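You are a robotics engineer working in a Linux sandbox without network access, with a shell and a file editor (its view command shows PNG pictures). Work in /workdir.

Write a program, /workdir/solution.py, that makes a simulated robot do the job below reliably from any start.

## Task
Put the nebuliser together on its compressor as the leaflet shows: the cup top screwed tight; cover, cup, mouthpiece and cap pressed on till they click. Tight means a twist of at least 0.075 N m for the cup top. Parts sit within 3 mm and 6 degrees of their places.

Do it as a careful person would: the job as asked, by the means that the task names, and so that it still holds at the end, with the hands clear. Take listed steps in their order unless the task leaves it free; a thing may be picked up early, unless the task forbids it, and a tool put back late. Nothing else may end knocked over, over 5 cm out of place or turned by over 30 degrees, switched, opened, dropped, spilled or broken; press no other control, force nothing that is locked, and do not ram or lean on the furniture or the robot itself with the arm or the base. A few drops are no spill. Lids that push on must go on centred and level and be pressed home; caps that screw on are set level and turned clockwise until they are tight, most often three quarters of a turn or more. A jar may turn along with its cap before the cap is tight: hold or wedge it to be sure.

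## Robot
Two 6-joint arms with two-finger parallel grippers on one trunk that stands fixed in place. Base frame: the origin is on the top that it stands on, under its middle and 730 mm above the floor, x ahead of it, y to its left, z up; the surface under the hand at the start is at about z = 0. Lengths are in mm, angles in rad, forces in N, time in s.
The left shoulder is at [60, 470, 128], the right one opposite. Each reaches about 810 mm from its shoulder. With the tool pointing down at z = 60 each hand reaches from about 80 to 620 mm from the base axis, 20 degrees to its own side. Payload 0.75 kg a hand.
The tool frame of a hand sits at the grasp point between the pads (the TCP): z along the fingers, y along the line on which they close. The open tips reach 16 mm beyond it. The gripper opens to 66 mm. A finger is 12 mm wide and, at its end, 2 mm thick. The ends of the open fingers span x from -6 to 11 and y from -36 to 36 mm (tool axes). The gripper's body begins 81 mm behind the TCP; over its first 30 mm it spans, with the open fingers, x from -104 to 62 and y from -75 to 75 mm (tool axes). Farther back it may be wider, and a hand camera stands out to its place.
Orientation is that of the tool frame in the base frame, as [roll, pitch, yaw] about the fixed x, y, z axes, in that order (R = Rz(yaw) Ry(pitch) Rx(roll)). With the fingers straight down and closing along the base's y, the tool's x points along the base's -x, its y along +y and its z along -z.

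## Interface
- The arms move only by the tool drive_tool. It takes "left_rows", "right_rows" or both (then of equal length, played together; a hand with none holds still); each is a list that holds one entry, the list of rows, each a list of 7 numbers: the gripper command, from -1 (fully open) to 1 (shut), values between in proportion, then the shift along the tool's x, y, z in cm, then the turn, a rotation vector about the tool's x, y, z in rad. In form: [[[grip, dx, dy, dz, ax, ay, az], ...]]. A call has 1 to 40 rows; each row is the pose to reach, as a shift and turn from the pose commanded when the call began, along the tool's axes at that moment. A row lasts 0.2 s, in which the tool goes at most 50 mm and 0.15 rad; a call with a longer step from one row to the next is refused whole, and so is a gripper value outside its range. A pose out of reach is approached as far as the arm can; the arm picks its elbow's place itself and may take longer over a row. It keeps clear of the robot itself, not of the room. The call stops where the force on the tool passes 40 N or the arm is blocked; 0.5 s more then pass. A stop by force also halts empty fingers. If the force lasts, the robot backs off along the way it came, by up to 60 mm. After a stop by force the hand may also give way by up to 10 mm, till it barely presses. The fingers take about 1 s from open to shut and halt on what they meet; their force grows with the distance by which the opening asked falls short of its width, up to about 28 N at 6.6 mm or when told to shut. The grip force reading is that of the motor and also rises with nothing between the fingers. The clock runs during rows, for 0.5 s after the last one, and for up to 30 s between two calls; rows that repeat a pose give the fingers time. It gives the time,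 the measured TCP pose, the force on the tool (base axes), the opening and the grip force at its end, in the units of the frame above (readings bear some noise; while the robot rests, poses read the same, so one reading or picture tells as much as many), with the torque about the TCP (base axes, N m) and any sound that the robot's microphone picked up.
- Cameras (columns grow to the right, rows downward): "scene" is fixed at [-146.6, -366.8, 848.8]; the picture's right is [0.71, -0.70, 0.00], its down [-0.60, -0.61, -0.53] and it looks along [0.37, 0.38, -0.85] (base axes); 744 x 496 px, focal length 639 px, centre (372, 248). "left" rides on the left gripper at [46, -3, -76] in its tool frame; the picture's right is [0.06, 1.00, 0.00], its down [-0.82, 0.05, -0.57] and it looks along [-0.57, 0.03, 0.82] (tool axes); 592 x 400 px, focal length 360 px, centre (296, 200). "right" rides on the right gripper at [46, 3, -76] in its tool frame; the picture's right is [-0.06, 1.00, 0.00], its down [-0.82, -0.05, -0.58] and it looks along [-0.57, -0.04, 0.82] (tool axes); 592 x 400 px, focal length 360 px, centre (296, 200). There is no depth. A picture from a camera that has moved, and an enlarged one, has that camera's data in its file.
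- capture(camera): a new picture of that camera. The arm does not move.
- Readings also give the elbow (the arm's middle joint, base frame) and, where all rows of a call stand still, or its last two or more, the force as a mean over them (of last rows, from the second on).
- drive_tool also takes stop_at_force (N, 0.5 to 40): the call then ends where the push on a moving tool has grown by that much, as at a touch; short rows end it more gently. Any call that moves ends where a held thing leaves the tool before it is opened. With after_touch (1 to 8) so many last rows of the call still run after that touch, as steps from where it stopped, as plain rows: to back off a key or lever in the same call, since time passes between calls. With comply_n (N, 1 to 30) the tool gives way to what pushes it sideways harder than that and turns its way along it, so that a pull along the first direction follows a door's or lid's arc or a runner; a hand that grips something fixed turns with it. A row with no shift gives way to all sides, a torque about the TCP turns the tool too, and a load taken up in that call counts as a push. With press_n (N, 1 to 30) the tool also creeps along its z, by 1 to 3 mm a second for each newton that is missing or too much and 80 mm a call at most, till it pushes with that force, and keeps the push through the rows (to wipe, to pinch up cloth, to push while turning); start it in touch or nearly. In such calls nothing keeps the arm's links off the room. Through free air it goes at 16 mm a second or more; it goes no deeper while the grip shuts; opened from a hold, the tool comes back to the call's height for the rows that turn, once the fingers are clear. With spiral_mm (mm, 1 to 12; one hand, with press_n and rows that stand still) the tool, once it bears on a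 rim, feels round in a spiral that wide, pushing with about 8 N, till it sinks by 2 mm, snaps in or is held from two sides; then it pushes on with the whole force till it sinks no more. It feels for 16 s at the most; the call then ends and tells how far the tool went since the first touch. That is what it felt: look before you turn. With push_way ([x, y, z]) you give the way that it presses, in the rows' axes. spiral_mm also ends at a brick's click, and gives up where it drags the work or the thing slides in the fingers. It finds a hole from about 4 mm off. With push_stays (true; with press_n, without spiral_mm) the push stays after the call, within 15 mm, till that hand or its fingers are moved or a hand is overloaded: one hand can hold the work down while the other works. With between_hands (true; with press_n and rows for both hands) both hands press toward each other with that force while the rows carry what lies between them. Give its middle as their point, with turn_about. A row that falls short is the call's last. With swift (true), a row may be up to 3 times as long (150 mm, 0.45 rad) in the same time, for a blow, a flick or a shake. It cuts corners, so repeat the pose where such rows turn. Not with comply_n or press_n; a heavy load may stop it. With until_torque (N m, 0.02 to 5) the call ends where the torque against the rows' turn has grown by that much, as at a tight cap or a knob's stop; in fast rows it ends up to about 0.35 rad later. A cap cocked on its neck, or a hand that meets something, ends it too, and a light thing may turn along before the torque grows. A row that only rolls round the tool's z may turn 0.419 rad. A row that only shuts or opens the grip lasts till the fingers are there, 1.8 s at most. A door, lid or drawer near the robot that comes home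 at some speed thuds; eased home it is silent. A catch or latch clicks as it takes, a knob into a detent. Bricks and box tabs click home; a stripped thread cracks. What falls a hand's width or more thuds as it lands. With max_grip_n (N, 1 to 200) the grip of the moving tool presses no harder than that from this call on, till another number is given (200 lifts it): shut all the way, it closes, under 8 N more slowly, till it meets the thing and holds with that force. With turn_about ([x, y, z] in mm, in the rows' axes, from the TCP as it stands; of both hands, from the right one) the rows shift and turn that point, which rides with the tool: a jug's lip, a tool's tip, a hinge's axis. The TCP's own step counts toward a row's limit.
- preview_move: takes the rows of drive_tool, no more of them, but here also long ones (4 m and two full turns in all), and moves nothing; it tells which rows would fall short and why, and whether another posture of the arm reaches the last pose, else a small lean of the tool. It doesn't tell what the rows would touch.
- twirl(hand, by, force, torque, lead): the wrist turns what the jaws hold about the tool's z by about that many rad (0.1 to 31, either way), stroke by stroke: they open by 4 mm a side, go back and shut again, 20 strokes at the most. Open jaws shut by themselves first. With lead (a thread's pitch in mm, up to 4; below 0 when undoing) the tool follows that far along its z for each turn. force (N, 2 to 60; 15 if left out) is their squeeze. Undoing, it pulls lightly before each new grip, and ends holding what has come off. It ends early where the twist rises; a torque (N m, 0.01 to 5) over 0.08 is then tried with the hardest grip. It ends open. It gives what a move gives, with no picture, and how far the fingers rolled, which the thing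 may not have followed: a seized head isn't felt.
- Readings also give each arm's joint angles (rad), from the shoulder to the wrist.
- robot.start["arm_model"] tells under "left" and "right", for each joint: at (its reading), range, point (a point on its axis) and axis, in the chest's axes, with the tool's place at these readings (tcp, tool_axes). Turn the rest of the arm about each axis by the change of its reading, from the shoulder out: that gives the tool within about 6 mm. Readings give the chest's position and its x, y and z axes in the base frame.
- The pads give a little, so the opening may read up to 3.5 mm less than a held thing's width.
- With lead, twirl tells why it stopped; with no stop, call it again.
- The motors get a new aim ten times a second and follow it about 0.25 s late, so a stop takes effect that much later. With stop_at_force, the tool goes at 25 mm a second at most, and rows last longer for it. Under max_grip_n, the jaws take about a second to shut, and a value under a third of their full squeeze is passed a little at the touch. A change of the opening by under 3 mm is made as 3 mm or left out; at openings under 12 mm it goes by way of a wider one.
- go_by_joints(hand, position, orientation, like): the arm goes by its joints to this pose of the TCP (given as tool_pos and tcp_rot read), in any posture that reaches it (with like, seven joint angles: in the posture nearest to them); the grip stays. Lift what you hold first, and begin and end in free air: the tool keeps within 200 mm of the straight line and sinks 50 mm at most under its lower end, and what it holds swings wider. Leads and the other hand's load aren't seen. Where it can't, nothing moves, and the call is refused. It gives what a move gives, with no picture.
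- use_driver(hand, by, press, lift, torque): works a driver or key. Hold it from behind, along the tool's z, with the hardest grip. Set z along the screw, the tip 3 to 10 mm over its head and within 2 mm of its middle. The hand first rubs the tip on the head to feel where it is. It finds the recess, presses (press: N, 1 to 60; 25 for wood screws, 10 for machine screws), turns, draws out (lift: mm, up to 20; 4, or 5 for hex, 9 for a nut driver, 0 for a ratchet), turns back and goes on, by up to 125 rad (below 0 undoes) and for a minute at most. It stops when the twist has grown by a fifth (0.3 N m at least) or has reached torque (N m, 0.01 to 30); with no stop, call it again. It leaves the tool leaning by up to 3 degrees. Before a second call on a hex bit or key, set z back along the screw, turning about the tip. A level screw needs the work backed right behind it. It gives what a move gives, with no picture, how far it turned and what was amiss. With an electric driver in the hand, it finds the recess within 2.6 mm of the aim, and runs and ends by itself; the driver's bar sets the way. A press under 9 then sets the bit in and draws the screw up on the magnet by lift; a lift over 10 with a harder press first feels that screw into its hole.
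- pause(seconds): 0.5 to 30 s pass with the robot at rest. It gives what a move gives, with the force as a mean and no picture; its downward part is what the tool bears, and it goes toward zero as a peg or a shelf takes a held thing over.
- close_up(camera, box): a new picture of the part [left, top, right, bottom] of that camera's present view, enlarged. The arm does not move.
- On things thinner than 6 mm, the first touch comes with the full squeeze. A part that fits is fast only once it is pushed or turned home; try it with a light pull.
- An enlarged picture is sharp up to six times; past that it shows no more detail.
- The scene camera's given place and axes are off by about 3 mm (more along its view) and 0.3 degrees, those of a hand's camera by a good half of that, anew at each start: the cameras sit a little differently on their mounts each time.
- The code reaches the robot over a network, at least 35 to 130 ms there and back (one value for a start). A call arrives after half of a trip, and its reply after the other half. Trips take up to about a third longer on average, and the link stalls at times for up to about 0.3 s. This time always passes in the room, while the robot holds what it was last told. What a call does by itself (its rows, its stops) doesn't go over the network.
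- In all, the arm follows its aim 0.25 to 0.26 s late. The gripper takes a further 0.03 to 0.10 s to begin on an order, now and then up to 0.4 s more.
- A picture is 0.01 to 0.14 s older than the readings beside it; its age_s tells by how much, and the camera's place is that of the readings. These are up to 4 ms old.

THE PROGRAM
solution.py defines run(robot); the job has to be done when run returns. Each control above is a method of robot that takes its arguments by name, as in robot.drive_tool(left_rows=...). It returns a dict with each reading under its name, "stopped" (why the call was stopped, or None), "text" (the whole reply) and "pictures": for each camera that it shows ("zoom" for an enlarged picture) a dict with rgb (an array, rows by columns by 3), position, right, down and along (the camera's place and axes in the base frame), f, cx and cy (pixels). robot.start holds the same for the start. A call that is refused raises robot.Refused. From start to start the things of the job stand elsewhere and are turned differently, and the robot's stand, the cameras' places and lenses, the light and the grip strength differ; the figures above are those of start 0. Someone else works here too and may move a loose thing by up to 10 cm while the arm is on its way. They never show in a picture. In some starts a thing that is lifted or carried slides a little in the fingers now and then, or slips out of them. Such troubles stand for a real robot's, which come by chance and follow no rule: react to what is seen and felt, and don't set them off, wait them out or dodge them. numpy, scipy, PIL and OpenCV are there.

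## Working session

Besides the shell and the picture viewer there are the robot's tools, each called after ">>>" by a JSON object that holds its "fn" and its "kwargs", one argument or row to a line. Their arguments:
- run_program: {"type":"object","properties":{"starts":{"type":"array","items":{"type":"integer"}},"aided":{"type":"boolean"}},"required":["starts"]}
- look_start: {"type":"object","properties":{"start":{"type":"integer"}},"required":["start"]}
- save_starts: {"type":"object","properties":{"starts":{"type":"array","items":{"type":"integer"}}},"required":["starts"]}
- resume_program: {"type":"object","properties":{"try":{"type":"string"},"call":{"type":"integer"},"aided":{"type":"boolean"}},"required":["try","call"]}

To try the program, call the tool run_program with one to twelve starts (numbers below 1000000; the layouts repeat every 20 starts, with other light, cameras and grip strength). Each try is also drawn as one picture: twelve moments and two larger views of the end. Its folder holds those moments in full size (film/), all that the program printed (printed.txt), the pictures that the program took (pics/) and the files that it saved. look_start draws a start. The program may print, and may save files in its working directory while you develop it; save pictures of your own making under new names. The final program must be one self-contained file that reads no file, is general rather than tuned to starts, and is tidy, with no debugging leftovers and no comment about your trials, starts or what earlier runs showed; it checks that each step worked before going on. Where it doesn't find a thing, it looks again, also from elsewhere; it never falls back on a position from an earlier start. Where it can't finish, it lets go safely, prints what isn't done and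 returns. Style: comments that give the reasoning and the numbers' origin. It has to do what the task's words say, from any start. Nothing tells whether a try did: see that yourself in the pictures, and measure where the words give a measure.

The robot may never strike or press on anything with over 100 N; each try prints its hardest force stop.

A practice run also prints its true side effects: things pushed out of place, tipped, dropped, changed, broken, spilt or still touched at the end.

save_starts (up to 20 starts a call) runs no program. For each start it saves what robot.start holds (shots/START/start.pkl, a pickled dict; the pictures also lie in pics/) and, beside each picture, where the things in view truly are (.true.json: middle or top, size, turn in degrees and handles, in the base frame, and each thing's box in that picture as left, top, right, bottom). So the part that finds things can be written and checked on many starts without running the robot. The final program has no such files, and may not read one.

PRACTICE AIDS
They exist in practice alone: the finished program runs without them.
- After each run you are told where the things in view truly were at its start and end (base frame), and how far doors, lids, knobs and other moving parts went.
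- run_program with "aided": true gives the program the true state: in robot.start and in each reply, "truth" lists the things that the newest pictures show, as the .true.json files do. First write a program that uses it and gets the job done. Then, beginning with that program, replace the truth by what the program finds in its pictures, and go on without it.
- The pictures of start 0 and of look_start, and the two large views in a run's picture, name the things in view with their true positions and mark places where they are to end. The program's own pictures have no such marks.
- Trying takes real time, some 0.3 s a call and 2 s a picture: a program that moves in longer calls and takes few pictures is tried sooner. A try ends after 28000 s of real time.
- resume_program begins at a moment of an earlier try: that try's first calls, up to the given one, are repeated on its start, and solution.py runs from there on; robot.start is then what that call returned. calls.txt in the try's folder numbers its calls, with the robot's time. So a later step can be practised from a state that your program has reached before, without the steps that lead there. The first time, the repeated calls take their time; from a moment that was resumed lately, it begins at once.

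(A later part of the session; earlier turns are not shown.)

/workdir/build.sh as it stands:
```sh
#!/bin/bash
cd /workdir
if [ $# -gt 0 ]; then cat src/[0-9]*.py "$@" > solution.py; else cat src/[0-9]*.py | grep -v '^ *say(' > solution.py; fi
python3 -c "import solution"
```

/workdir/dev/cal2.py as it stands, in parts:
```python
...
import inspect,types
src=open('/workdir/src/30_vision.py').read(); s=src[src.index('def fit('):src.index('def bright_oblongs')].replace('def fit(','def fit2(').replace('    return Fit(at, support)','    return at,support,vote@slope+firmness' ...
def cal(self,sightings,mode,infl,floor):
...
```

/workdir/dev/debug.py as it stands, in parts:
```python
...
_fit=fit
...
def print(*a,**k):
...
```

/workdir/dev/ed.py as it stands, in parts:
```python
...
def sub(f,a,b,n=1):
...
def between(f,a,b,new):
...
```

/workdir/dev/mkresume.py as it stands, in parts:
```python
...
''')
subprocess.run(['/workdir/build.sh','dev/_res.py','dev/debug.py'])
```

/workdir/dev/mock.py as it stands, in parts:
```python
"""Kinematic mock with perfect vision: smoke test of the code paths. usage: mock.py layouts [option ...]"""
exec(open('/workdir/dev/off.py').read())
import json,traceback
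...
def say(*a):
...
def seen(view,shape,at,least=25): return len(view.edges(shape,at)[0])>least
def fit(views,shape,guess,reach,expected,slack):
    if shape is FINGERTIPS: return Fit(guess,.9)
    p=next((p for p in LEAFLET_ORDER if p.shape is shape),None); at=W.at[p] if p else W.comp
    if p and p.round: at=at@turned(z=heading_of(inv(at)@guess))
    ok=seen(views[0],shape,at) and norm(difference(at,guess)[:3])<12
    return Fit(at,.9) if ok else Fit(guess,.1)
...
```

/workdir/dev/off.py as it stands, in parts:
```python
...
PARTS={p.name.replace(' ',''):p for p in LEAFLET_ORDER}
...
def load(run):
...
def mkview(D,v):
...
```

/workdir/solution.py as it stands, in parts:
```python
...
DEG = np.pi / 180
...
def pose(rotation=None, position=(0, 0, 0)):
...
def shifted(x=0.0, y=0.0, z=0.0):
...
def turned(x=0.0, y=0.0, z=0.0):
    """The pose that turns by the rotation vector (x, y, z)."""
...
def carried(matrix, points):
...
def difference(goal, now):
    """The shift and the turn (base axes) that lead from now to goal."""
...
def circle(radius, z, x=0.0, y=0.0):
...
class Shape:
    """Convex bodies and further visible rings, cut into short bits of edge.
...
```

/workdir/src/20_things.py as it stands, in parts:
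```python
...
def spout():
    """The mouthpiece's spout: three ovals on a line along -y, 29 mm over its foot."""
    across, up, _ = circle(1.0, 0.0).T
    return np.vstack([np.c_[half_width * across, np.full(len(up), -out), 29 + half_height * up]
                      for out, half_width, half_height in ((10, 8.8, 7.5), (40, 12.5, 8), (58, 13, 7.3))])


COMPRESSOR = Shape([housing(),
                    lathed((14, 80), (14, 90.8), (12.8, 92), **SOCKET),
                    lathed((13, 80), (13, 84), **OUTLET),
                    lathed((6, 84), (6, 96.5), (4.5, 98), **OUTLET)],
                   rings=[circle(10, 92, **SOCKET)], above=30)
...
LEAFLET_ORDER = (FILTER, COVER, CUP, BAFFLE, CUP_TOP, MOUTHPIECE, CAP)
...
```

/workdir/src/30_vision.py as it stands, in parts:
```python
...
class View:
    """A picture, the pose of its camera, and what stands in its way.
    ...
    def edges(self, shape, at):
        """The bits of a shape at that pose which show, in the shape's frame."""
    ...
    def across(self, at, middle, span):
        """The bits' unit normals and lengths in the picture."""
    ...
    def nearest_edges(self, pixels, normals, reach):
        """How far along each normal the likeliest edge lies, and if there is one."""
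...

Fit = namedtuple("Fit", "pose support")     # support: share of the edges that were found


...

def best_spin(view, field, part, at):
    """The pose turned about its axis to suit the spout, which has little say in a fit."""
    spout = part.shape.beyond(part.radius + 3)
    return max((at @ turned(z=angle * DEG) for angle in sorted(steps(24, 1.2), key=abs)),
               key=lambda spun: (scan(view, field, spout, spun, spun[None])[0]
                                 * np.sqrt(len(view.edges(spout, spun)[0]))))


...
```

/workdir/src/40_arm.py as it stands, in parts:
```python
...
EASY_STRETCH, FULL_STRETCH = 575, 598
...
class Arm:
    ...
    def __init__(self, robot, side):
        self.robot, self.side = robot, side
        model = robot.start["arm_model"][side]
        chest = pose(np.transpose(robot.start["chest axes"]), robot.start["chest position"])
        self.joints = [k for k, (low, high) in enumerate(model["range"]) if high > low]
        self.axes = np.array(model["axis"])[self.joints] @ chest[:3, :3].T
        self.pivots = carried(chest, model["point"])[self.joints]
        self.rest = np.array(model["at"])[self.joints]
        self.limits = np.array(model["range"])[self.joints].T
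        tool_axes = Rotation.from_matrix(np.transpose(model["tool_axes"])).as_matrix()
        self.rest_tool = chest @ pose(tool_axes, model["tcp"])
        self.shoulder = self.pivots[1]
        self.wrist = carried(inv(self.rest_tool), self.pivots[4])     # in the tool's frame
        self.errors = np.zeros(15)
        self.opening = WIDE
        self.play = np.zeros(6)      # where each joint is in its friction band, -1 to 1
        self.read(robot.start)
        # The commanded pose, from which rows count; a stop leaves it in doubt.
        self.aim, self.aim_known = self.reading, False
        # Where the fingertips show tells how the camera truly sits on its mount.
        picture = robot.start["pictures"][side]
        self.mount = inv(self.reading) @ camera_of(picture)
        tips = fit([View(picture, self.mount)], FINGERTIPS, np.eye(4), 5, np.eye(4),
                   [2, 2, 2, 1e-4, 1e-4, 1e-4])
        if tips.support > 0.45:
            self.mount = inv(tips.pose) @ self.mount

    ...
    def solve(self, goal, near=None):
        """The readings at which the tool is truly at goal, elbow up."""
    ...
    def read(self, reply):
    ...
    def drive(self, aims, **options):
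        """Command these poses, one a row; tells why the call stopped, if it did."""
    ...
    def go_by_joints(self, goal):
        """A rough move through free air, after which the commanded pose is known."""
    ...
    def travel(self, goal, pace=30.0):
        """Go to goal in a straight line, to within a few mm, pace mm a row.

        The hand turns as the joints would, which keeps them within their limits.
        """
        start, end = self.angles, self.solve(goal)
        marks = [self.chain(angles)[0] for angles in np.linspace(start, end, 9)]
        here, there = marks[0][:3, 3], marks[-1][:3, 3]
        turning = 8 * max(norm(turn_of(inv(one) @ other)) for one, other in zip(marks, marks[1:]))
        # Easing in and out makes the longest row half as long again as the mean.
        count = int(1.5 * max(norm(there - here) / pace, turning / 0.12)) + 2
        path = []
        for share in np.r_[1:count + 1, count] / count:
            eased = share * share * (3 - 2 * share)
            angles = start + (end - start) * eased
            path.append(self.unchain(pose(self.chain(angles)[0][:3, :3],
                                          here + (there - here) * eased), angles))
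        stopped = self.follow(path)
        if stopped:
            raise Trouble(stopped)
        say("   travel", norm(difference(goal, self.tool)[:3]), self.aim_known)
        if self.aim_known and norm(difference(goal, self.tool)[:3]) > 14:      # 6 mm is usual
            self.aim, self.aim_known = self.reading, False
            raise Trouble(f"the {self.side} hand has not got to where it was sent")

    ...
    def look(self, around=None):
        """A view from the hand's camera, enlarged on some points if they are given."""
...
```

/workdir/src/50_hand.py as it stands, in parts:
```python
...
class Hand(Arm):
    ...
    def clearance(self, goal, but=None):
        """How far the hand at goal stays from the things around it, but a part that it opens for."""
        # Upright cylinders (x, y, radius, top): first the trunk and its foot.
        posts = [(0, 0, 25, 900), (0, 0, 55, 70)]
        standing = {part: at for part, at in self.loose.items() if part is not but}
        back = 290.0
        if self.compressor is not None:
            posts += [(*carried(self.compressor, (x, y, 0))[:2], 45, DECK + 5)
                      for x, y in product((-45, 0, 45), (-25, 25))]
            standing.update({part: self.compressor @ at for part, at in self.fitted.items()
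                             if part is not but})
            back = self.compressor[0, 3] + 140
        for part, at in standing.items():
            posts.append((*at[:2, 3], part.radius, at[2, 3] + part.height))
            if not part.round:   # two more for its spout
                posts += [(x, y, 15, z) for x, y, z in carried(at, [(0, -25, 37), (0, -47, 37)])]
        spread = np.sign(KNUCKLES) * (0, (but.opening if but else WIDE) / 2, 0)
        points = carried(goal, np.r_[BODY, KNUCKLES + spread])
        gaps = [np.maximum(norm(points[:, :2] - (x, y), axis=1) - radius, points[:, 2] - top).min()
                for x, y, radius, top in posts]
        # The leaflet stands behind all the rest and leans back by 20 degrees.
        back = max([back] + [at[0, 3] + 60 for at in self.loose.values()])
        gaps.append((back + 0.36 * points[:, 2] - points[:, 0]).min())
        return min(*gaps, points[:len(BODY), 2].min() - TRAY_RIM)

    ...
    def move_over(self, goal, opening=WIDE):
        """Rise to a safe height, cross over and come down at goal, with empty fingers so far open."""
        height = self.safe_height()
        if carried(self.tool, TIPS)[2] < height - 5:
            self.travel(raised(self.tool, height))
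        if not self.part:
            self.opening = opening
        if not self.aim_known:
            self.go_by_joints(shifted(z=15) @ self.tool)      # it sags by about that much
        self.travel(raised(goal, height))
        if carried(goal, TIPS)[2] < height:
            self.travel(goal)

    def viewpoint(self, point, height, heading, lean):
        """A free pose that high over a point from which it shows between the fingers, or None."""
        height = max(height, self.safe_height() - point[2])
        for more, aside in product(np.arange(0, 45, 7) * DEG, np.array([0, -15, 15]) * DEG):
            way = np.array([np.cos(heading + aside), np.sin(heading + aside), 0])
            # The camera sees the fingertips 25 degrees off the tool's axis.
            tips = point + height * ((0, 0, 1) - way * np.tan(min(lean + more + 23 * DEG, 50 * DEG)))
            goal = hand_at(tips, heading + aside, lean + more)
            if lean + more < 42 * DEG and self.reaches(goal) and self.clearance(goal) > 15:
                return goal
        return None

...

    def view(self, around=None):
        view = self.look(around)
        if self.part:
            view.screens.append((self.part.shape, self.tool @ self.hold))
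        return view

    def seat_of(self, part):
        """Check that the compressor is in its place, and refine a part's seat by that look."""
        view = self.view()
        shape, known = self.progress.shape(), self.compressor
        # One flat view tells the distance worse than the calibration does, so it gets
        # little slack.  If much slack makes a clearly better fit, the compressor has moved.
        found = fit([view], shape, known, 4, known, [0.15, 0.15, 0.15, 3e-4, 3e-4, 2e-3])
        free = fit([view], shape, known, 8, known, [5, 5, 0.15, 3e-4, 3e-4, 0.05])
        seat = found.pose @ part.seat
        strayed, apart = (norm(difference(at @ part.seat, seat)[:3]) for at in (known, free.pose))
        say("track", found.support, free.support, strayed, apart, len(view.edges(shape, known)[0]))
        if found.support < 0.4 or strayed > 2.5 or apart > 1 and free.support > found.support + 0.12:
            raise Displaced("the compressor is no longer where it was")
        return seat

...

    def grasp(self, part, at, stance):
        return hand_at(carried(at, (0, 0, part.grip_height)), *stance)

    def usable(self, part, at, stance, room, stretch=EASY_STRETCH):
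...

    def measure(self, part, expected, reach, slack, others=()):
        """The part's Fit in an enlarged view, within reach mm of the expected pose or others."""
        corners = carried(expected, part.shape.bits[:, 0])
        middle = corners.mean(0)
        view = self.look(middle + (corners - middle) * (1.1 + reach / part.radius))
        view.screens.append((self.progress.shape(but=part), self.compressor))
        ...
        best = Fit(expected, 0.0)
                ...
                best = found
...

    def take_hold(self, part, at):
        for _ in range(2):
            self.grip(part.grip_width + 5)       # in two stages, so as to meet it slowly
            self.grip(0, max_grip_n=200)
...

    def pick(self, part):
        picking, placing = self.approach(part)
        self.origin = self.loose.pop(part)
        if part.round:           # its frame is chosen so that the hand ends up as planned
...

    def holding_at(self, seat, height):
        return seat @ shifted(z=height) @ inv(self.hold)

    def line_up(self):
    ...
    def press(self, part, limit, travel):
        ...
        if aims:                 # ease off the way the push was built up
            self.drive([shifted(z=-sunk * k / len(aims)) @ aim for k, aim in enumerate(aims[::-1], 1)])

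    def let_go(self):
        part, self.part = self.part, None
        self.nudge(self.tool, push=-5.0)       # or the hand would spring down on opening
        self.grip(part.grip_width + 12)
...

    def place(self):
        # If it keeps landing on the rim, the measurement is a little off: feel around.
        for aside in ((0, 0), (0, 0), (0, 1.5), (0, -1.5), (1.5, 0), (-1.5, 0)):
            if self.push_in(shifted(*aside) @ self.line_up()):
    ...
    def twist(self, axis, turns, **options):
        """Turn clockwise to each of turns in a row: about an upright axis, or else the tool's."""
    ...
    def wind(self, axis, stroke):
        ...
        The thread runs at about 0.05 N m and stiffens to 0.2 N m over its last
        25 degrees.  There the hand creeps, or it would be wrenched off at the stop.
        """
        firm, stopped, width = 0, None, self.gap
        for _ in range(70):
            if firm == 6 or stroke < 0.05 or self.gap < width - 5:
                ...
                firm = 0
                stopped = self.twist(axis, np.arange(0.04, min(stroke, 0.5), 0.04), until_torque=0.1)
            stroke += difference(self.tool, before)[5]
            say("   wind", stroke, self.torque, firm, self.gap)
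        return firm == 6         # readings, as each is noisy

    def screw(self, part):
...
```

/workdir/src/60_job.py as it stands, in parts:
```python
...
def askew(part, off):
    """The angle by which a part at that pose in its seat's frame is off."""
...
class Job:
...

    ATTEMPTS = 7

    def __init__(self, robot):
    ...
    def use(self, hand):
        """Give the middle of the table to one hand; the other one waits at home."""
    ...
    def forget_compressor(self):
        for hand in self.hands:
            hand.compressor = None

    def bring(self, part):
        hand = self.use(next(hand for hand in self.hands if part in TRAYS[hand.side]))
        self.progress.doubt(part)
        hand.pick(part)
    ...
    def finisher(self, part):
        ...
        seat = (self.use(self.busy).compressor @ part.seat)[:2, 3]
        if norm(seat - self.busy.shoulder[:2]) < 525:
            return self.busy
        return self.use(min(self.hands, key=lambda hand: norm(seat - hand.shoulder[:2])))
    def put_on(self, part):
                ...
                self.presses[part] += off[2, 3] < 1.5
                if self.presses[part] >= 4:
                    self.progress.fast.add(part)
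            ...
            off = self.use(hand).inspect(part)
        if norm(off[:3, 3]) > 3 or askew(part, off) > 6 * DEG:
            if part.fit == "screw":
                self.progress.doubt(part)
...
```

```bash
cd /workdir && cp -r src /tmp/src_bak && python3 - <<'E'
exec(open('dev/ed.py').read())
between('src/30_vision.py','def fit(views,','def best_spin(','''def fit(view, shape, guess, reach, expected, slack):
    """Pull a shape's edges onto those in the view, from up to reach mm away.

    slack says how far the pose may lie from the expected one: standard
    deviations of a shift along, then a turn about, the shape's own axes.
    """
    at, support = guess, 0.0
    firmness = np.diag(1 / np.square(slack))
    for window in np.r_[np.geomspace(reach, 0.35, 6), 0.35]:
        middle, span = view.edges(shape, at)
        if len(middle) < 10:
            return Fit(at, 0.0)
        points = carried(at, middle)
        scale = view.scale(points.mean(0))
        pixels = view.pixels(points)
        normals, length = view.across(at, middle, span)
        share = np.minimum(length / scale / Shape.BIT, 1)      # a bit seen end on counts little
        if share.sum() < 8:
            return Fit(at, 0.0)
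        width = max(window * scale, 1.5)
        miss, found = view.nearest_edges(pixels, normals, width)
        # How a bit moves across itself in the picture when the shape shifts or turns.
        pull = np.stack([((view.pixels(points + 0.01 * axis) - pixels) * normals).sum(1)
                         for axis in at[:3, :3].T], 1) / 0.01
        slope = np.c_[pull, np.cross(middle, pull)]
        # An edge is known to 0.7 px, the model's dimensions to 0.15 mm.
        weight = found * share / (0.7 ** 2 + (0.15 * scale) ** 2)
        back = difference(inv(at) @ expected, np.eye(4))
        move = np.zeros(6)
        for _ in range(5):       # reweighting: stray edges lose their vote
            vote = slope.T * weight / (1 + (3 * (miss - slope @ move) / width) ** 2)
            move = np.linalg.solve(vote @ slope + firmness, vote @ miss + firmness @ back)
        support = share[found & (abs(miss - slope @ move) < 0.7 * width)].sum() / share.sum()
        at = at @ shifted(*move[:3]) @ turned(*move[3:])
    return Fit(at, support)


''')
sub('src/30_vision.py','fit([view], ','fit(view, ',0)
sub('src/50_hand.py','fit([view], ','fit(view, ',0)
sub('src/40_arm.py','fit([View(picture, self.mount)], ','fit(View(picture, self.mount), ')
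sub('src/30_vision.py','''Fit = namedtuple("Fit", "pose support")     # support: share of the edges that were found
''','''# support is the share of the model's edges that were found in the picture:
# most of them for a true fit, and up to about half for a chance one.
Fit = namedtuple("Fit", "pose support")
''')
sub('src/20_things.py','''    across, up, _ = circle(1.0, 0.0).T
    return np.vstack([np.c_[half_width * across, np.full(len(up), -out), 29 + half_height * up]
                      for out, half_width, half_height in ((10, 8.8, 7.5), (40, 12.5, 8), (58, 13, 7.3))])
''','''    across, up, _ = circle(1.0, 0.0).T
    ovals = (10, 8.8, 7.5), (40, 12.5, 8), (58, 13, 7.3)
    return np.vstack([np.c_[half_width * across, np.full(len(up), -out), 29 + half_height * up]
                      for out, half_width, half_height in ovals])
''')
H='src/50_hand.py'
sub(H,'''"""How far the hand at goal stays from the things around it, but a part that it opens for."""''','''"""How far the hand at goal stays from everything but a part that it opens for."""''')
sub(H,'''"""Rise to a safe height, cross over and come down at goal, with empty fingers so far open."""''','''"""Rise to a safe height, cross over and come down at goal; empty fingers open so far."""''')
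sub(H,'''            tips = point + height * ((0, 0, 1) - way * np.tan(min(lean + more + 23 * DEG, 50 * DEG)))
''','''            slant = min(lean + more + 23 * DEG, 50 * DEG)
            tips = point + height * ((0, 0, 1) - way * np.tan(slant))
''')
sub(H,'''            # The camera sees the fingertips 25 degrees off the tool's axis.
''','''            # The camera looks just past the fingertips at 23 degrees to the tool's axis.
''')
sub(H,'''        if found.support < 0.4 or strayed > 2.5 or apart > 1 and free.support > found.support + 0.12:
''','''        elsewhere = apart > 1 and free.support > found.support + 0.12
        if found.support < 0.4 or strayed > 2.5 or elsewhere:
''')
sub(H,'''            self.drive([shifted(z=-sunk * k / len(aims)) @ aim for k, aim in enumerate(aims[::-1], 1)])
''','''            self.drive([shifted(z=-sunk * k / len(aims)) @ aim
                        for k, aim in enumerate(reversed(aims), 1)])
''')
sub(H,'''                stopped = self.twist(axis, np.arange(0.04, min(stroke, 0.5), 0.04), until_torque=0.1)
''','''                turns = np.arange(0.04, min(stroke, 0.5), 0.04)      # slow, as a stop comes late
                stopped = self.twist(axis, turns, until_torque=0.1)
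''')
sub(H,'''        25 degrees.  There the hand creeps, or it would be wrenched off at the stop.
        """''','''        25 degrees.  There the hand creeps, or it would be wrenched off at the stop.
        The torque reads up to 0.05 N m off, so tight is taken to mean six readings
        over 0.21 N m: well over the 0.075 N m asked for.
        """''')
sub(H,'''        return firm == 6         # readings, as each is noisy
''','''        return firm == 6
''')
sub('src/40_arm.py','''        if self.aim_known and norm(difference(goal, self.tool)[:3]) > 14:      # 6 mm is usual
''','''        # Sag and friction account for 6 mm; over twice that, something is amiss.
        if self.aim_known and norm(difference(goal, self.tool)[:3]) > 14:
''')
sub('src/60_job.py','''        for hand in self.hands:
            hand.go_by_joints(hand.home)
        left_over = list(dropwhile(self.step, LEAFLET_ORDER))
        with suppress(*self.troubles):
            self.use(None)
''','''        left_over = LEAFLET_ORDER
        try:
            for hand in self.hands:
                hand.go_by_joints(hand.home)
            left_over = list(dropwhile(self.step, LEAFLET_ORDER))    # each step needs those before
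            self.use(None)
        except self.troubles as trouble:
            print(f"A hand has not got out of the way: {trouble}")
''')
# docstrings
sub(H,'''    def view(self, around=None):
        view = self.look(around)
''','''    def view(self):
        """The camera's whole view, in which a held part hides what lies behind it."""
        view = self.look()
''')
sub(H,'''    def grasp(self, part, at, stance):
''','''    def grasp(self, part, at, stance):
        """The tool's pose when it holds the part at that pose."""
''')
sub(H,'''    def take_hold(self, part, at):
''','''    def take_hold(self, part, at):
        """Shut the fingers on the part at that pose, and check their gap against its width."""
''')
sub(H,'''    def pick(self, part):
''','''    def pick(self, part):
        """Lift the part off its tray."""
''')
sub(H,'''    def holding_at(self, seat, height):
''','''    def holding_at(self, seat, height):
        """The tool's pose that has the held part so high over the seat."""
''')
sub(H,'''    def let_go(self):
''','''    def let_go(self):
        """Open the fingers and draw them up clear of the part."""
''')
sub(H,'''    def place(self):
''','''    def place(self):
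        """Set the held part on its seat."""
''')
sub('src/60_job.py','''        if norm(seat - self.busy.shoulder[:2]) < 525:
''','''        if norm(seat - self.busy.shoulder[:2]) < EASY_STRETCH - 50:
''')
sub('src/60_job.py','''        if norm(off[:3, 3]) > 3 or askew(part, off) > 6 * DEG:
''','''        if norm(off[:3, 3]) > 3 or askew(part, off) > 6 * DEG:      # the task's tolerances
''')
sub('src/60_job.py','''    ATTEMPTS = 7
''','''    ATTEMPTS = 7         # for one step: enough for FULL_PRESSES and three mishaps
    FULL_PRESSES = 4
''')
sub('src/60_job.py','self.presses[part] >= 4','self.presses[part] >= self.FULL_PRESSES')
# dev hooks
sub('dev/debug.py','''def fit(views,shape,guess,reach,expected,slack):
    r=_fit(views,shape,guess,reach,expected,slack)''','''def fit(view,shape,guess,reach,expected,slack):
    views=[view]; r=_fit(view,shape,guess,reach,expected,slack)''')
sub('dev/mock.py','seen(views[0],','seen(views,')
E
grep -n "self.view(" src/*.py | grep -v "view()"; ./build.sh; awk 'length>100{print FNR": "$0}' solution.py
cat > /tmp/cmp.py <<'E'
exec(open('/workdir/dev/off.py').read())
s=open('/tmp/src_bak/30_vision.py').read(); exec(s[s.index('def fit(views'):s.index('def best_spin')].replace('def fit(','def oldfit('))
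D=load('032_start103'); worst=0; n=0
for f in D['fits']:
    if f['views'][-1][0]==0: continue
    v=mkview(D,f['views'][-1]); sh=PARTS[f['name']].shape if f['name'] in PARTS else COMPRESSOR
    a=fit(v,sh,f['guess'],f['reach'],f['expected'],f['slack']); b=oldfit([v],sh,f['guess'],f['reach'],f['expected'],f['slack'])
    worst=max(worst,abs(a.pose-b.pose).max(),abs(a.support-b.support)); n+=1
print(n,worst)
E
python3 /tmp/cmp.py; python3 dev/mock.py "range(3)" extra parts comp
```

```text
418 6.0499385501344705e-09
layout 0
   compressor [207. -10.] -> [268.39   6.21]
With the air filter: the compressor is no longer where it was
The nebuliser is put together.
   calls 630 19s
layout 1
   compressor [294. -89.] -> [353.99 -12.11]
With the air filter: the views of the compressor do not agree
The nebuliser is put together.
   calls 561 18s
layout 2
   compressor [273. -58.] -> [264.52  -5.93]
With the air filter: the views of the compressor do not agree
The nebuliser is put together.
   calls 524 21s
```

```bash
cd /workdir && ./build.sh && grep -c "say(\|truth\|open(" solution.py; md5sum solution.py; (nohup nice python3 -u dev/mock.py "range(50,120)" extra comp parts > /tmp/f1 2>&1 &); (nohup nice python3 -u dev/mock.py "range(120,190)" extra comp parts > /tmp/f2 2>&1 &)
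```

```text
0
c59e0efe798f10258560dbdf3fdcf3f1  solution.py
```

>>> {"fn": "run_program", "kwargs": {
  "starts": [113,115,116,118,119,134,137,125,120,121,122,123]
}}

```text
start 113: the program ran to its end; ended at 690 s after 462 calls; force stops 0; side effects: none; picture: runs/035_start113/film.png
truly, at the start (base frame, mm): nebuliser compressor middle [161.0, -63.0, 49.0], turned -66.0 degrees; air filter middle [187.0, 175.0, 15.0], turned -97.0 degrees; baffle middle [297.0, 247.0, 29.0], turned -97.0 degrees; filter cover middle [202.0, 258.0, 18.0], turned -97.0 degrees; nebuliser cup middle [285.0, 168.0, 32.0], turned -97.0 degrees; cup top middle [295.0, -262.0, 27.0], turned -77.0 degrees; mouthpiece middle [276.0, -353.0, 29.0], turned -77.0 degrees; valve cap middle [192.0, -278.0, 12.0], turned -72.0 degrees; nebuliser leaflet middle [517.0, -111.0, 133.0], turned -94.0 degrees; filter tray middle [244.0, 210.0, 7.0], turned -97.0 degrees; mouthpiece tray middle [257.0, -312.0, 7.0], turned -77.0 degrees
truly, at the end (base frame, mm): nebuliser compressor middle [161.0, -63.0, 49.0], turned -66.0 degrees; baffle middle [177.0, -100.0, 134.0], turned -134.0 degrees; filter cover middle [147.0, -20.0, 94.0], turned -124.0 degrees; nebuliser cup middle [177.0, -100.0, 112.0], turned -122.0 degrees; cup top middle [177.0, -100.0, 151.0], turned 178.0 degrees; mouthpiece middle [157.0, -108.0, 181.0], turned -66.0 degrees; valve cap middle [177.0, -100.0, 204.0], turned -54.0 degrees; mouthpiece tray middle [257.0, -312.0, 7.0], turned -77.0 degrees; filter tray middle [244.0, 210.0, 7.0], turned -97.0 degrees; nebuliser leaflet middle [517.0, -111.0, 133.0], turned -94.0 degrees
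The nebuliser is put together.

start 115: the program ran to its end; ended at 711 s after 500 calls; force stops 0; side effects: none; picture: runs/035_start115/film.png
truly, at the start (base frame, mm): nebuliser compressor middle [257.0, -16.0, 49.0], turned -143.0 degrees; air filter middle [252.0, 188.0, 15.0], turned -90.0 degrees; baffle middle [353.0, 274.0, 29.0], turned -90.0 degrees; filter cover middle [257.0, 272.0, 18.0], turned -90.0 degrees; nebuliser cup middle [350.0, 194.0, 32.0], turned -90.0 degrees; cup top middle [355.0, -234.0, 27.0], turned -78.0 degrees; mouthpiece middle [333.0, -325.0, 29.0], turned -78.0 degrees; valve cap middle [251.0, -248.0, 12.0], turned -74.0 degrees; filter tray middle [304.0, 230.0, 7.0], turned -90.0 degrees; nebuliser leaflet middle [559.0, -114.0, 133.0], turned -91.0 degrees; mouthpiece tray middle [316.0, -283.0, 7.0], turned -78.0 degrees
truly, at the end (base frame, mm): nebuliser compressor middle [256.0, -16.0, 49.0], turned -143.0 degrees; baffle middle [225.0, -41.0, 134.0], turned -127.0 degrees; filter cover middle [295.0, 7.0, 94.0], turned -94.0 degrees; nebuliser cup middle [225.0, -40.0, 112.0], turned -118.0 degrees; cup top middle [225.0, -40.0, 151.0], turned 169.0 degrees; mouthpiece middle [212.0, -23.0, 181.0], turned -143.0 degrees; valve cap middle [225.0, -40.0, 204.0], turned -54.0 degrees; mouthpiece tray middle [317.0, -284.0, 7.0], turned -78.0 degrees; filter tray middle [304.0, 230.0, 7.0], turned -90.0 degrees; nebuliser leaflet middle [559.0, -114.0, 133.0], turned -91.0 degrees
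The nebuliser is put together.

start 116: the program ran to its end; ended at 670 s after 469 calls; force stops 0; side effects: none; picture: runs/035_start116/film.png
truly, at the start (base frame, mm): nebuliser compressor middle [306.0, -23.0, 49.0], turned -54.0 degrees; air filter middle [238.0, 171.0, 15.0], turned -96.0 degrees; baffle middle [346.0, 246.0, 29.0], turned -96.0 degrees; filter cover middle [250.0, 254.0, 18.0], turned -96.0 degrees; nebuliser cup middle [336.0, 167.0, 32.0], turned -96.0 degrees; cup top middle [345.0, -219.0, 27.0], turned -89.0 degrees; mouthpiece middle [307.0, -304.0, 29.0], turned -89.0 degrees; valve cap middle [241.0, -213.0, 12.0], turned -85.0 degrees; filter tray middle [294.0, 207.0, 7.0], turned -96.0 degrees; mouthpiece tray middle [298.0, -260.0, 7.0], turned -89.0 degrees; nebuliser leaflet middle [550.0, -70.0, 133.0], turned -98.0 degrees
truly, at the end (base frame, mm): nebuliser compressor middle [306.0, -25.0, 49.0], turned -55.0 degrees; baffle middle [329.0, -58.0, 134.0], turned -112.0 degrees; filter cover middle [284.0, 15.0, 94.0], turned -110.0 degrees; nebuliser cup middle [328.0, -58.0, 112.0], turned -111.0 degrees; cup top middle [328.0, -58.0, 151.0], turned 105.0 degrees; mouthpiece middle [310.0, -70.0, 181.0], turned -55.0 degrees; valve cap middle [328.0, -58.0, 204.0], turned -83.0 degrees; mouthpiece tray middle [298.0, -260.0, 7.0], turned -89.0 degrees; filter tray middle [294.0, 208.0, 7.0], turned -96.0 degrees; nebuliser leaflet middle [550.0, -70.0, 133.0], turned -98.0 degrees
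The nebuliser is put together.

start 118: the program ran to its end; ended at 773 s after 546 calls; force stops 0; side effects: none; picture: runs/035_start118/film.png
truly, at the start (base frame, mm): nebuliser compressor middle [313.0, -75.0, 49.0], turned -99.0 degrees; air filter middle [313.0, 175.0, 15.0], turned -95.0 degrees; baffle middle [420.0, 252.0, 29.0], turned -95.0 degrees; filter cover middle [324.0, 258.0, 18.0], turned -95.0 degrees; nebuliser cup middle [411.0, 173.0, 32.0], turned -95.0 degrees; cup top middle [371.0, -255.0, 27.0], turned -94.0 degrees; mouthpiece middle [325.0, -336.0, 29.0], turned -94.0 degrees; valve cap middle [268.0, -239.0, 12.0], turned -90.0 degrees; filter tray middle [368.0, 212.0, 7.0], turned -95.0 degrees; mouthpiece tray middle [320.0, -291.0, 7.0], turned -94.0 degrees; nebuliser leaflet middle [609.0, -12.0, 133.0], turned -87.0 degrees
truly, at the end (base frame, mm): nebuliser compressor middle [313.0, -75.0, 49.0], turned -99.0 degrees; baffle middle [306.0, -115.0, 134.0], turned -100.0 degrees; filter cover middle [325.0, -31.0, 94.0], turned -118.0 degrees; nebuliser cup middle [307.0, -114.0, 112.0], turned -102.0 degrees; cup top middle [307.0, -114.0, 151.0], turned 105.0 degrees; mouthpiece middle [285.0, -110.0, 181.0], turned -100.0 degrees; valve cap middle [307.0, -114.0, 204.0], turned -82.0 degrees; mouthpiece tray middle [320.0, -291.0, 7.0], turned -94.0 degrees; filter tray middle [368.0, 213.0, 7.0], turned -95.0 degrees
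The nebuliser is put together.

start 119: the program ran to its end; ended at 758 s after 497 calls; force stops 0; side effects: none; picture: runs/035_start119/film.png
truly, at the start (base frame, mm): nebuliser compressor middle [265.0, -99.0, 49.0], turned 1.0 degrees; air filter middle [289.0, 110.0, 15.0], turned -86.0 degrees; baffle middle [383.0, 202.0, 29.0], turned -86.0 degrees; filter cover middle [288.0, 195.0, 18.0], turned -86.0 degrees; nebuliser cup middle [386.0, 122.0, 32.0], turned -86.0 degrees; cup top middle [348.0, -243.0, 27.0], turned -91.0 degrees; mouthpiece middle [306.0, -326.0, 29.0], turned -91.0 degrees; valve cap middle [244.0, -232.0, 12.0], turned -87.0 degrees; mouthpiece tray middle [299.0, -282.0, 7.0], turned -91.0 degrees; filter tray middle [338.0, 156.0, 7.0], turned -86.0 degrees; nebuliser leaflet middle [560.0, -38.0, 133.0], turned -90.0 degrees
truly, at the end (base frame, mm): nebuliser compressor middle [265.0, -99.0, 49.0], turned 1.0 degrees; baffle middle [305.0, -99.0, 134.0], turned -95.0 degrees; filter cover middle [220.0, -95.0, 94.0], turned -118.0 degrees; nebuliser cup middle [305.0, -98.0, 112.0], turned -109.0 degrees; cup top middle [305.0, -98.0, 151.0], turned 135.0 degrees; mouthpiece middle [305.0, -120.0, 181.0], turned 2.0 degrees; valve cap middle [305.0, -98.0, 204.0], turned -83.0 degrees; mouthpiece tray middle [299.0, -282.0, 7.0], turned -91.0 degrees; filter tray middle [338.0, 155.0, 7.0], turned -86.0 degrees
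The nebuliser is put together.

start 134: the program ran to its end; ended at 862 s after 601 calls; force stops 0; side effects: none; picture: runs/035_start134/film.png
truly, at the start (base frame, mm): nebuliser compressor middle [304.0, -12.0, 49.0], turned 114.0 degrees; air filter middle [238.0, 166.0, 15.0], turned -88.0 degrees; baffle middle [336.0, 255.0, 29.0], turned -88.0 degrees; filter cover middle [240.0, 250.0, 18.0], turned -88.0 degrees; nebuliser cup middle [336.0, 175.0, 32.0], turned -88.0 degrees; cup top middle [346.0, -227.0, 27.0], turned -87.0 degrees; mouthpiece middle [310.0, -313.0, 29.0], turned -87.0 degrees; valve cap middle [241.0, -223.0, 12.0], turned -83.0 degrees; filter tray middle [289.0, 209.0, 7.0], turned -88.0 degrees; mouthpiece tray middle [300.0, -269.0, 7.0], turned -87.0 degrees; nebuliser leaflet middle [542.0, 20.0, 133.0], turned -95.0 degrees
truly, at the end (base frame, mm): nebuliser compressor middle [303.0, -11.0, 49.0], turned 115.0 degrees; filter cover middle [317.0, -54.0, 94.0], turned -105.0 degrees; nebuliser cup middle [286.0, 25.0, 112.0], turned -107.0 degrees; cup top middle [286.0, 25.0, 151.0], turned 78.0 degrees; mouthpiece middle [307.0, 34.0, 181.0], turned 113.0 degrees; valve cap middle [287.0, 25.0, 204.0], turned -50.0 degrees; mouthpiece tray middle [300.0, -269.0, 7.0], turned -87.0 degrees; filter tray middle [289.0, 210.0, 7.0], turned -88.0 degrees
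The nebuliser is put together.

start 137: the program ran to its end; ended at 701 s after 463 calls; force stops 0; side effects: none; picture: runs/035_start137/film.png
truly, at the start (base frame, mm): nebuliser compressor middle [217.0, -52.0, 49.0], turned 18.0 degrees; air filter middle [219.0, 138.0, 15.0], turned -76.0 degrees; baffle middle [295.0, 246.0, 29.0], turned -76.0 degrees; filter cover middle [202.0, 220.0, 18.0], turned -76.0 degrees; nebuliser cup middle [313.0, 168.0, 32.0], turned -76.0 degrees; cup top middle [336.0, -284.0, 27.0], turned -88.0 degrees; mouthpiece middle [299.0, -370.0, 29.0], turned -88.0 degrees; valve cap middle [231.0, -280.0, 12.0], turned -84.0 degrees; nebuliser leaflet middle [522.0, 0.0, 133.0], turned -90.0 degrees; filter tray middle [259.0, 191.0, 7.0], turned -76.0 degrees; mouthpiece tray middle [289.0, -326.0, 7.0], turned -88.0 degrees
truly, at the end (base frame, mm): nebuliser compressor middle [220.0, -54.0, 49.0], turned 15.0 degrees; baffle middle [259.0, -44.0, 134.0], turned -104.0 degrees; filter cover middle [175.0, -61.0, 94.0], turned -96.0 degrees; nebuliser cup middle [259.0, -44.0, 112.0], turned -87.0 degrees; cup top middle [259.0, -44.0, 151.0], turned 138.0 degrees; mouthpiece middle [264.0, -65.0, 181.0], turned 15.0 degrees; valve cap middle [259.0, -44.0, 204.0], turned -66.0 degrees; mouthpiece tray middle [289.0, -326.0, 7.0], turned -88.0 degrees; filter tray middle [259.0, 192.0, 7.0], turned -76.0 degrees
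The nebuliser is put together.

start 125: the program ran to its end; ended at 698 s after 462 calls; force stops 0; side effects: none; picture: runs/035_start125/film.png
truly, at the start (base frame, mm): nebuliser compressor middle [182.0, -8.0, 49.0], turned 91.0 degrees; air filter middle [149.0, 166.0, 15.0], turned -96.0 degrees; baffle middle [257.0, 242.0, 29.0], turned -96.0 degrees; filter cover middle [161.0, 249.0, 18.0], turned -96.0 degrees; nebuliser cup middle [247.0, 162.0, 32.0], turned -96.0 degrees; cup top middle [204.0, -216.0, 27.0], turned -106.0 degrees; mouthpiece middle [142.0, -285.0, 29.0], turned -106.0 degrees; valve cap middle [106.0, -178.0, 12.0], turned -102.0 degrees; nebuliser leaflet middle [472.0, 6.0, 133.0], turned -93.0 degrees; filter tray middle [204.0, 203.0, 7.0], turned -96.0 degrees; mouthpiece tray middle [147.0, -241.0, 7.0], turned -106.0 degrees
truly, at the end (base frame, mm): nebuliser compressor middle [186.0, -11.0, 49.0], turned 87.0 degrees; baffle middle [188.0, 29.0, 134.0], turned -126.0 degrees; filter cover middle [179.0, -56.0, 94.0], turned -112.0 degrees; nebuliser cup middle [188.0, 29.0, 112.0], turned -119.0 degrees; cup top middle [188.0, 29.0, 151.0], turned 87.0 degrees; mouthpiece middle [210.0, 27.0, 181.0], turned 86.0 degrees; valve cap middle [188.0, 28.0, 204.0], turned -107.0 degrees; mouthpiece tray middle [147.0, -240.0, 7.0], turned -106.0 degrees; filter tray middle [204.0, 204.0, 7.0], turned -95.0 degrees; nebuliser leaflet middle [472.0, 6.0, 133.0], turned -93.0 degrees
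The nebuliser is put together.

start 120: the program ran to its end; ended at 667 s after 463 calls; force stops 0; side effects: none; picture: runs/035_start120/film.png
truly, at the start (base frame, mm): nebuliser compressor middle [207.0, -10.0, 49.0], turned -5.0 degrees; air filter middle [243.0, 144.0, 15.0], turned -87.0 degrees; baffle middle [338.0, 235.0, 29.0], turned -87.0 degrees; filter cover middle [242.0, 228.0, 18.0], turned -87.0 degrees; nebuliser cup middle [340.0, 155.0, 32.0], turned -87.0 degrees; cup top middle [297.0, -217.0, 27.0], turned -110.0 degrees; mouthpiece middle [231.0, -282.0, 29.0], turned -110.0 degrees; valve cap middle [201.0, -174.0, 12.0], turned -105.0 degrees; filter tray middle [292.0, 188.0, 7.0], turned -87.0 degrees; nebuliser leaflet middle [518.0, -62.0, 133.0], turned -89.0 degrees; mouthpiece tray middle [238.0, -238.0, 7.0], turned -110.0 degrees
truly, at the end (base frame, mm): nebuliser compressor middle [207.0, -11.0, 49.0], turned -6.0 degrees; baffle middle [247.0, -15.0, 134.0], turned -106.0 degrees; filter cover middle [163.0, -1.0, 94.0], turned -125.0 degrees; nebuliser cup middle [247.0, -15.0, 112.0], turned -98.0 degrees; cup top middle [247.0, -15.0, 151.0], turned 60.0 degrees; mouthpiece middle [245.0, -37.0, 181.0], turned -6.0 degrees; valve cap middle [247.0, -15.0, 204.0], turned -100.0 degrees; mouthpiece tray middle [238.0, -238.0, 7.0], turned -110.0 degrees; filter tray middle [292.0, 188.0, 7.0], turned -87.0 degrees; nebuliser leaflet middle [518.0, -62.0, 133.0], turned -89.0 degrees
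The nebuliser is put together.

start 121: the program ran to its end; ended at 765 s after 512 calls; force stops 0; side effects: none; picture: runs/035_start121/film.png
truly, at the start (base frame, mm): nebuliser compressor middle [294.0, -89.0, 49.0], turned -180.0 degrees; air filter middle [287.0, 130.0, 15.0], turned -90.0 degrees; baffle middle [387.0, 216.0, 29.0], turned -90.0 degrees; filter cover middle [291.0, 214.0, 18.0], turned -90.0 degrees; nebuliser cup middle [385.0, 136.0, 32.0], turned -90.0 degrees; cup top middle [357.0, -267.0, 27.0], turned -101.0 degrees; mouthpiece middle [301.0, -342.0, 29.0], turned -101.0 degrees; valve cap middle [256.0, -238.0, 12.0], turned -97.0 degrees; filter tray middle [339.0, 172.0, 7.0], turned -90.0 degrees; mouthpiece tray middle [302.0, -297.0, 7.0], turned -101.0 degrees; nebuliser leaflet middle [579.0, -102.0, 133.0], turned -89.0 degrees
truly, at the end (base frame, mm): nebuliser compressor middle [294.0, -89.0, 49.0], turned -180.0 degrees; baffle middle [254.0, -89.0, 134.0], turned -104.0 degrees; filter cover middle [339.0, -94.0, 94.0], turned -77.0 degrees; nebuliser cup middle [254.0, -89.0, 112.0], turned -115.0 degrees; cup top middle [254.0, -89.0, 151.0], turned 108.0 degrees; mouthpiece middle [254.0, -67.0, 181.0], turned 180.0 degrees; valve cap middle [254.0, -89.0, 204.0], turned -83.0 degrees; mouthpiece tray middle [302.0, -297.0, 7.0], turned -102.0 degrees; filter tray middle [338.0, 172.0, 7.0], turned -90.0 degrees; nebuliser leaflet middle [579.0, -102.0, 133.0], turned -89.0 degrees
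The nebuliser is put together.

start 122: the program ran to its end; ended at 663 s after 480 calls; force stops 0; side effects: none; picture: runs/035_start122/film.png
truly, at the start (base frame, mm): nebuliser compressor middle [273.0, -58.0, 49.0], turned -64.0 degrees; air filter middle [287.0, 149.0, 15.0], turned -89.0 degrees; baffle middle [385.0, 237.0, 29.0], turned -89.0 degrees; filter cover middle [289.0, 233.0, 18.0], turned -89.0 degrees; nebuliser cup middle [385.0, 157.0, 32.0], turned -89.0 degrees; cup top middle [343.0, -248.0, 27.0], turned -94.0 degrees; mouthpiece middle [297.0, -329.0, 29.0], turned -94.0 degrees; valve cap middle [240.0, -232.0, 12.0], turned -90.0 degrees; filter tray middle [338.0, 192.0, 7.0], turned -89.0 degrees; mouthpiece tray middle [292.0, -284.0, 7.0], turned -94.0 degrees; nebuliser leaflet middle [614.0, -12.0, 133.0], turned -89.0 degrees
truly, at the end (base frame, mm): nebuliser compressor middle [273.0, -58.0, 49.0], turned -64.0 degrees; baffle middle [291.0, -94.0, 134.0], turned -91.0 degrees; filter cover middle [257.0, -15.0, 94.0], turned -111.0 degrees; nebuliser cup middle [290.0, -94.0, 112.0], turned -114.0 degrees; cup top middle [290.0, -94.0, 151.0], turned 128.0 degrees; mouthpiece middle [271.0, -103.0, 181.0], turned -64.0 degrees; valve cap middle [290.0, -94.0, 204.0], turned -94.0 degrees; mouthpiece tray middle [292.0, -284.0, 7.0], turned -94.0 degrees; filter tray middle [338.0, 192.0, 7.0], turned -89.0 degrees
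The nebuliser is put together.

start 123: the program ran to its end; ended at 692 s after 515 calls; force stops 0; side effects: none; picture: runs/035_start123/film.png
truly, at the start (base frame, mm): nebuliser compressor middle [161.0, -5.0, 49.0], turned -119.0 degrees; air filter middle [136.0, 178.0, 15.0], turned -90.0 degrees; baffle middle [236.0, 264.0, 29.0], turned -90.0 degrees; filter cover middle [140.0, 262.0, 18.0], turned -90.0 degrees; nebuliser cup middle [234.0, 184.0, 32.0], turned -90.0 degrees; cup top middle [222.0, -182.0, 27.0], turned -90.0 degrees; mouthpiece middle [182.0, -267.0, 29.0], turned -90.0 degrees; valve cap middle [117.0, -174.0, 12.0], turned -85.0 degrees; nebuliser leaflet middle [437.0, 61.0, 133.0], turned -97.0 degrees; filter tray middle [188.0, 220.0, 7.0], turned -90.0 degrees; mouthpiece tray middle [174.0, -223.0, 7.0], turned -90.0 degrees
truly, at the end (base frame, mm): nebuliser compressor middle [161.0, -5.0, 49.0], turned -119.0 degrees; baffle middle [141.0, -41.0, 134.0], turned -121.0 degrees; filter cover middle [187.0, 32.0, 94.0], turned -95.0 degrees; nebuliser cup middle [141.0, -40.0, 112.0], turned -114.0 degrees; cup top middle [141.0, -40.0, 151.0], turned 109.0 degrees; mouthpiece middle [122.0, -30.0, 181.0], turned -118.0 degrees; valve cap middle [141.0, -41.0, 204.0], turned -85.0 degrees; filter tray middle [188.0, 220.0, 7.0], turned -90.0 degrees; mouthpiece tray middle [174.0, -223.0, 7.0], turned -90.0 degrees; nebuliser leaflet middle [437.0, 61.0, 133.0], turned -97.0 degrees
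The nebuliser is put together.
```

View /workdir/runs/035_start134/film.png

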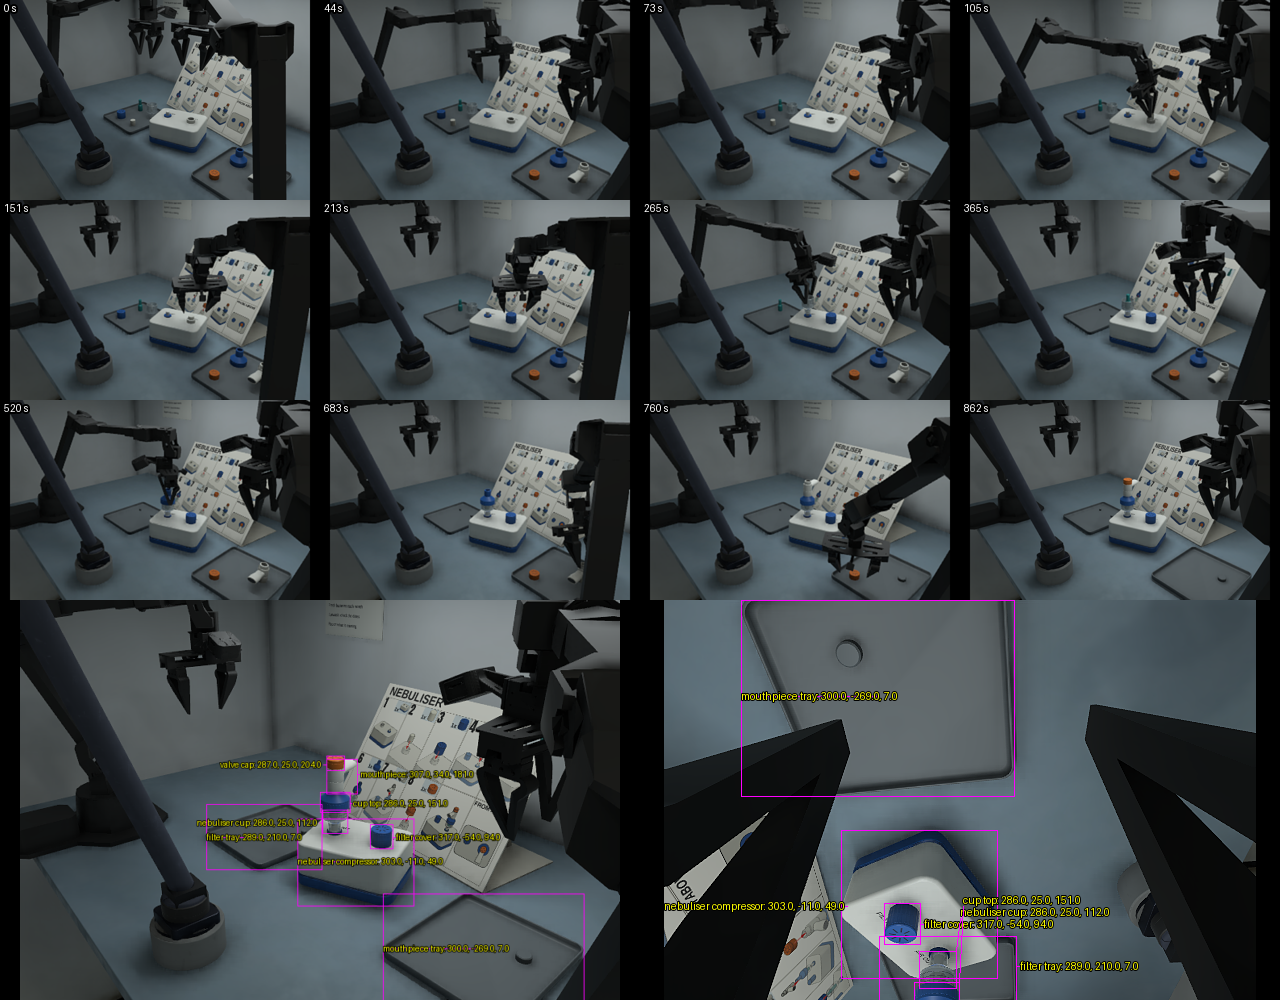

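```bash
cd /workdir; ls runs/035_start134/pics | grep png | tail -12; cat /tmp/f1 /tmp/f2 | grep -c "^layout";  cat /tmp/f1 /tmp/f2 | grep -c "put together"; cat /tmp/f1 /tmp/f2 | uniq | grep -v "no longer\|do not agree" | awk '/^layout/{l=$0} /With|Error|LIMIT|Not done/{print l": "$0}' | cut -c1-160 | head -40
```

```text
555_right.png
560_zoom.png
567_right.png
570_zoom.png
584_right.png
587_zoom.png
602_right.png
605_zoom.png
618_right.png
621_zoom.png
652_left.png
653_zoom.png
63
61
```

```bash
cd /workdir && ls pics | head -40; ls runs | head -8; ls runs/00[1-3]*/pics | head -40
```

```text
leaf.png
m.png
scenes0.png
scenes1.png
002_start1
003_start18
004_start8
005_start1
005_start13
005_start14
005_start17
005_start7
runs/002_start1/pics:
000_left.json
000_left.png
000_right.json
000_right.png
000_scene.json
000_scene.png

runs/003_start18/pics:
000_left.json
000_left.png
000_right.json
000_right.png
000_scene.json
000_scene.png
001_scene.json
001_scene.png
002_zoom.json
002_zoom.png
003_zoom.json
003_zoom.png
004_zoom.json
004_zoom.png
005_zoom.json
005_zoom.png
006_zoom.json
006_zoom.png
007_zoom.json
007_zoom.png
008_zoom.json
008_zoom.png
009_zoom.json
009_zoom.png
010_zoom.json
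010_zoom.png
011_zoom.json
011_zoom.png
012_zoom.json
012_zoom.png
013_zoom.json
```

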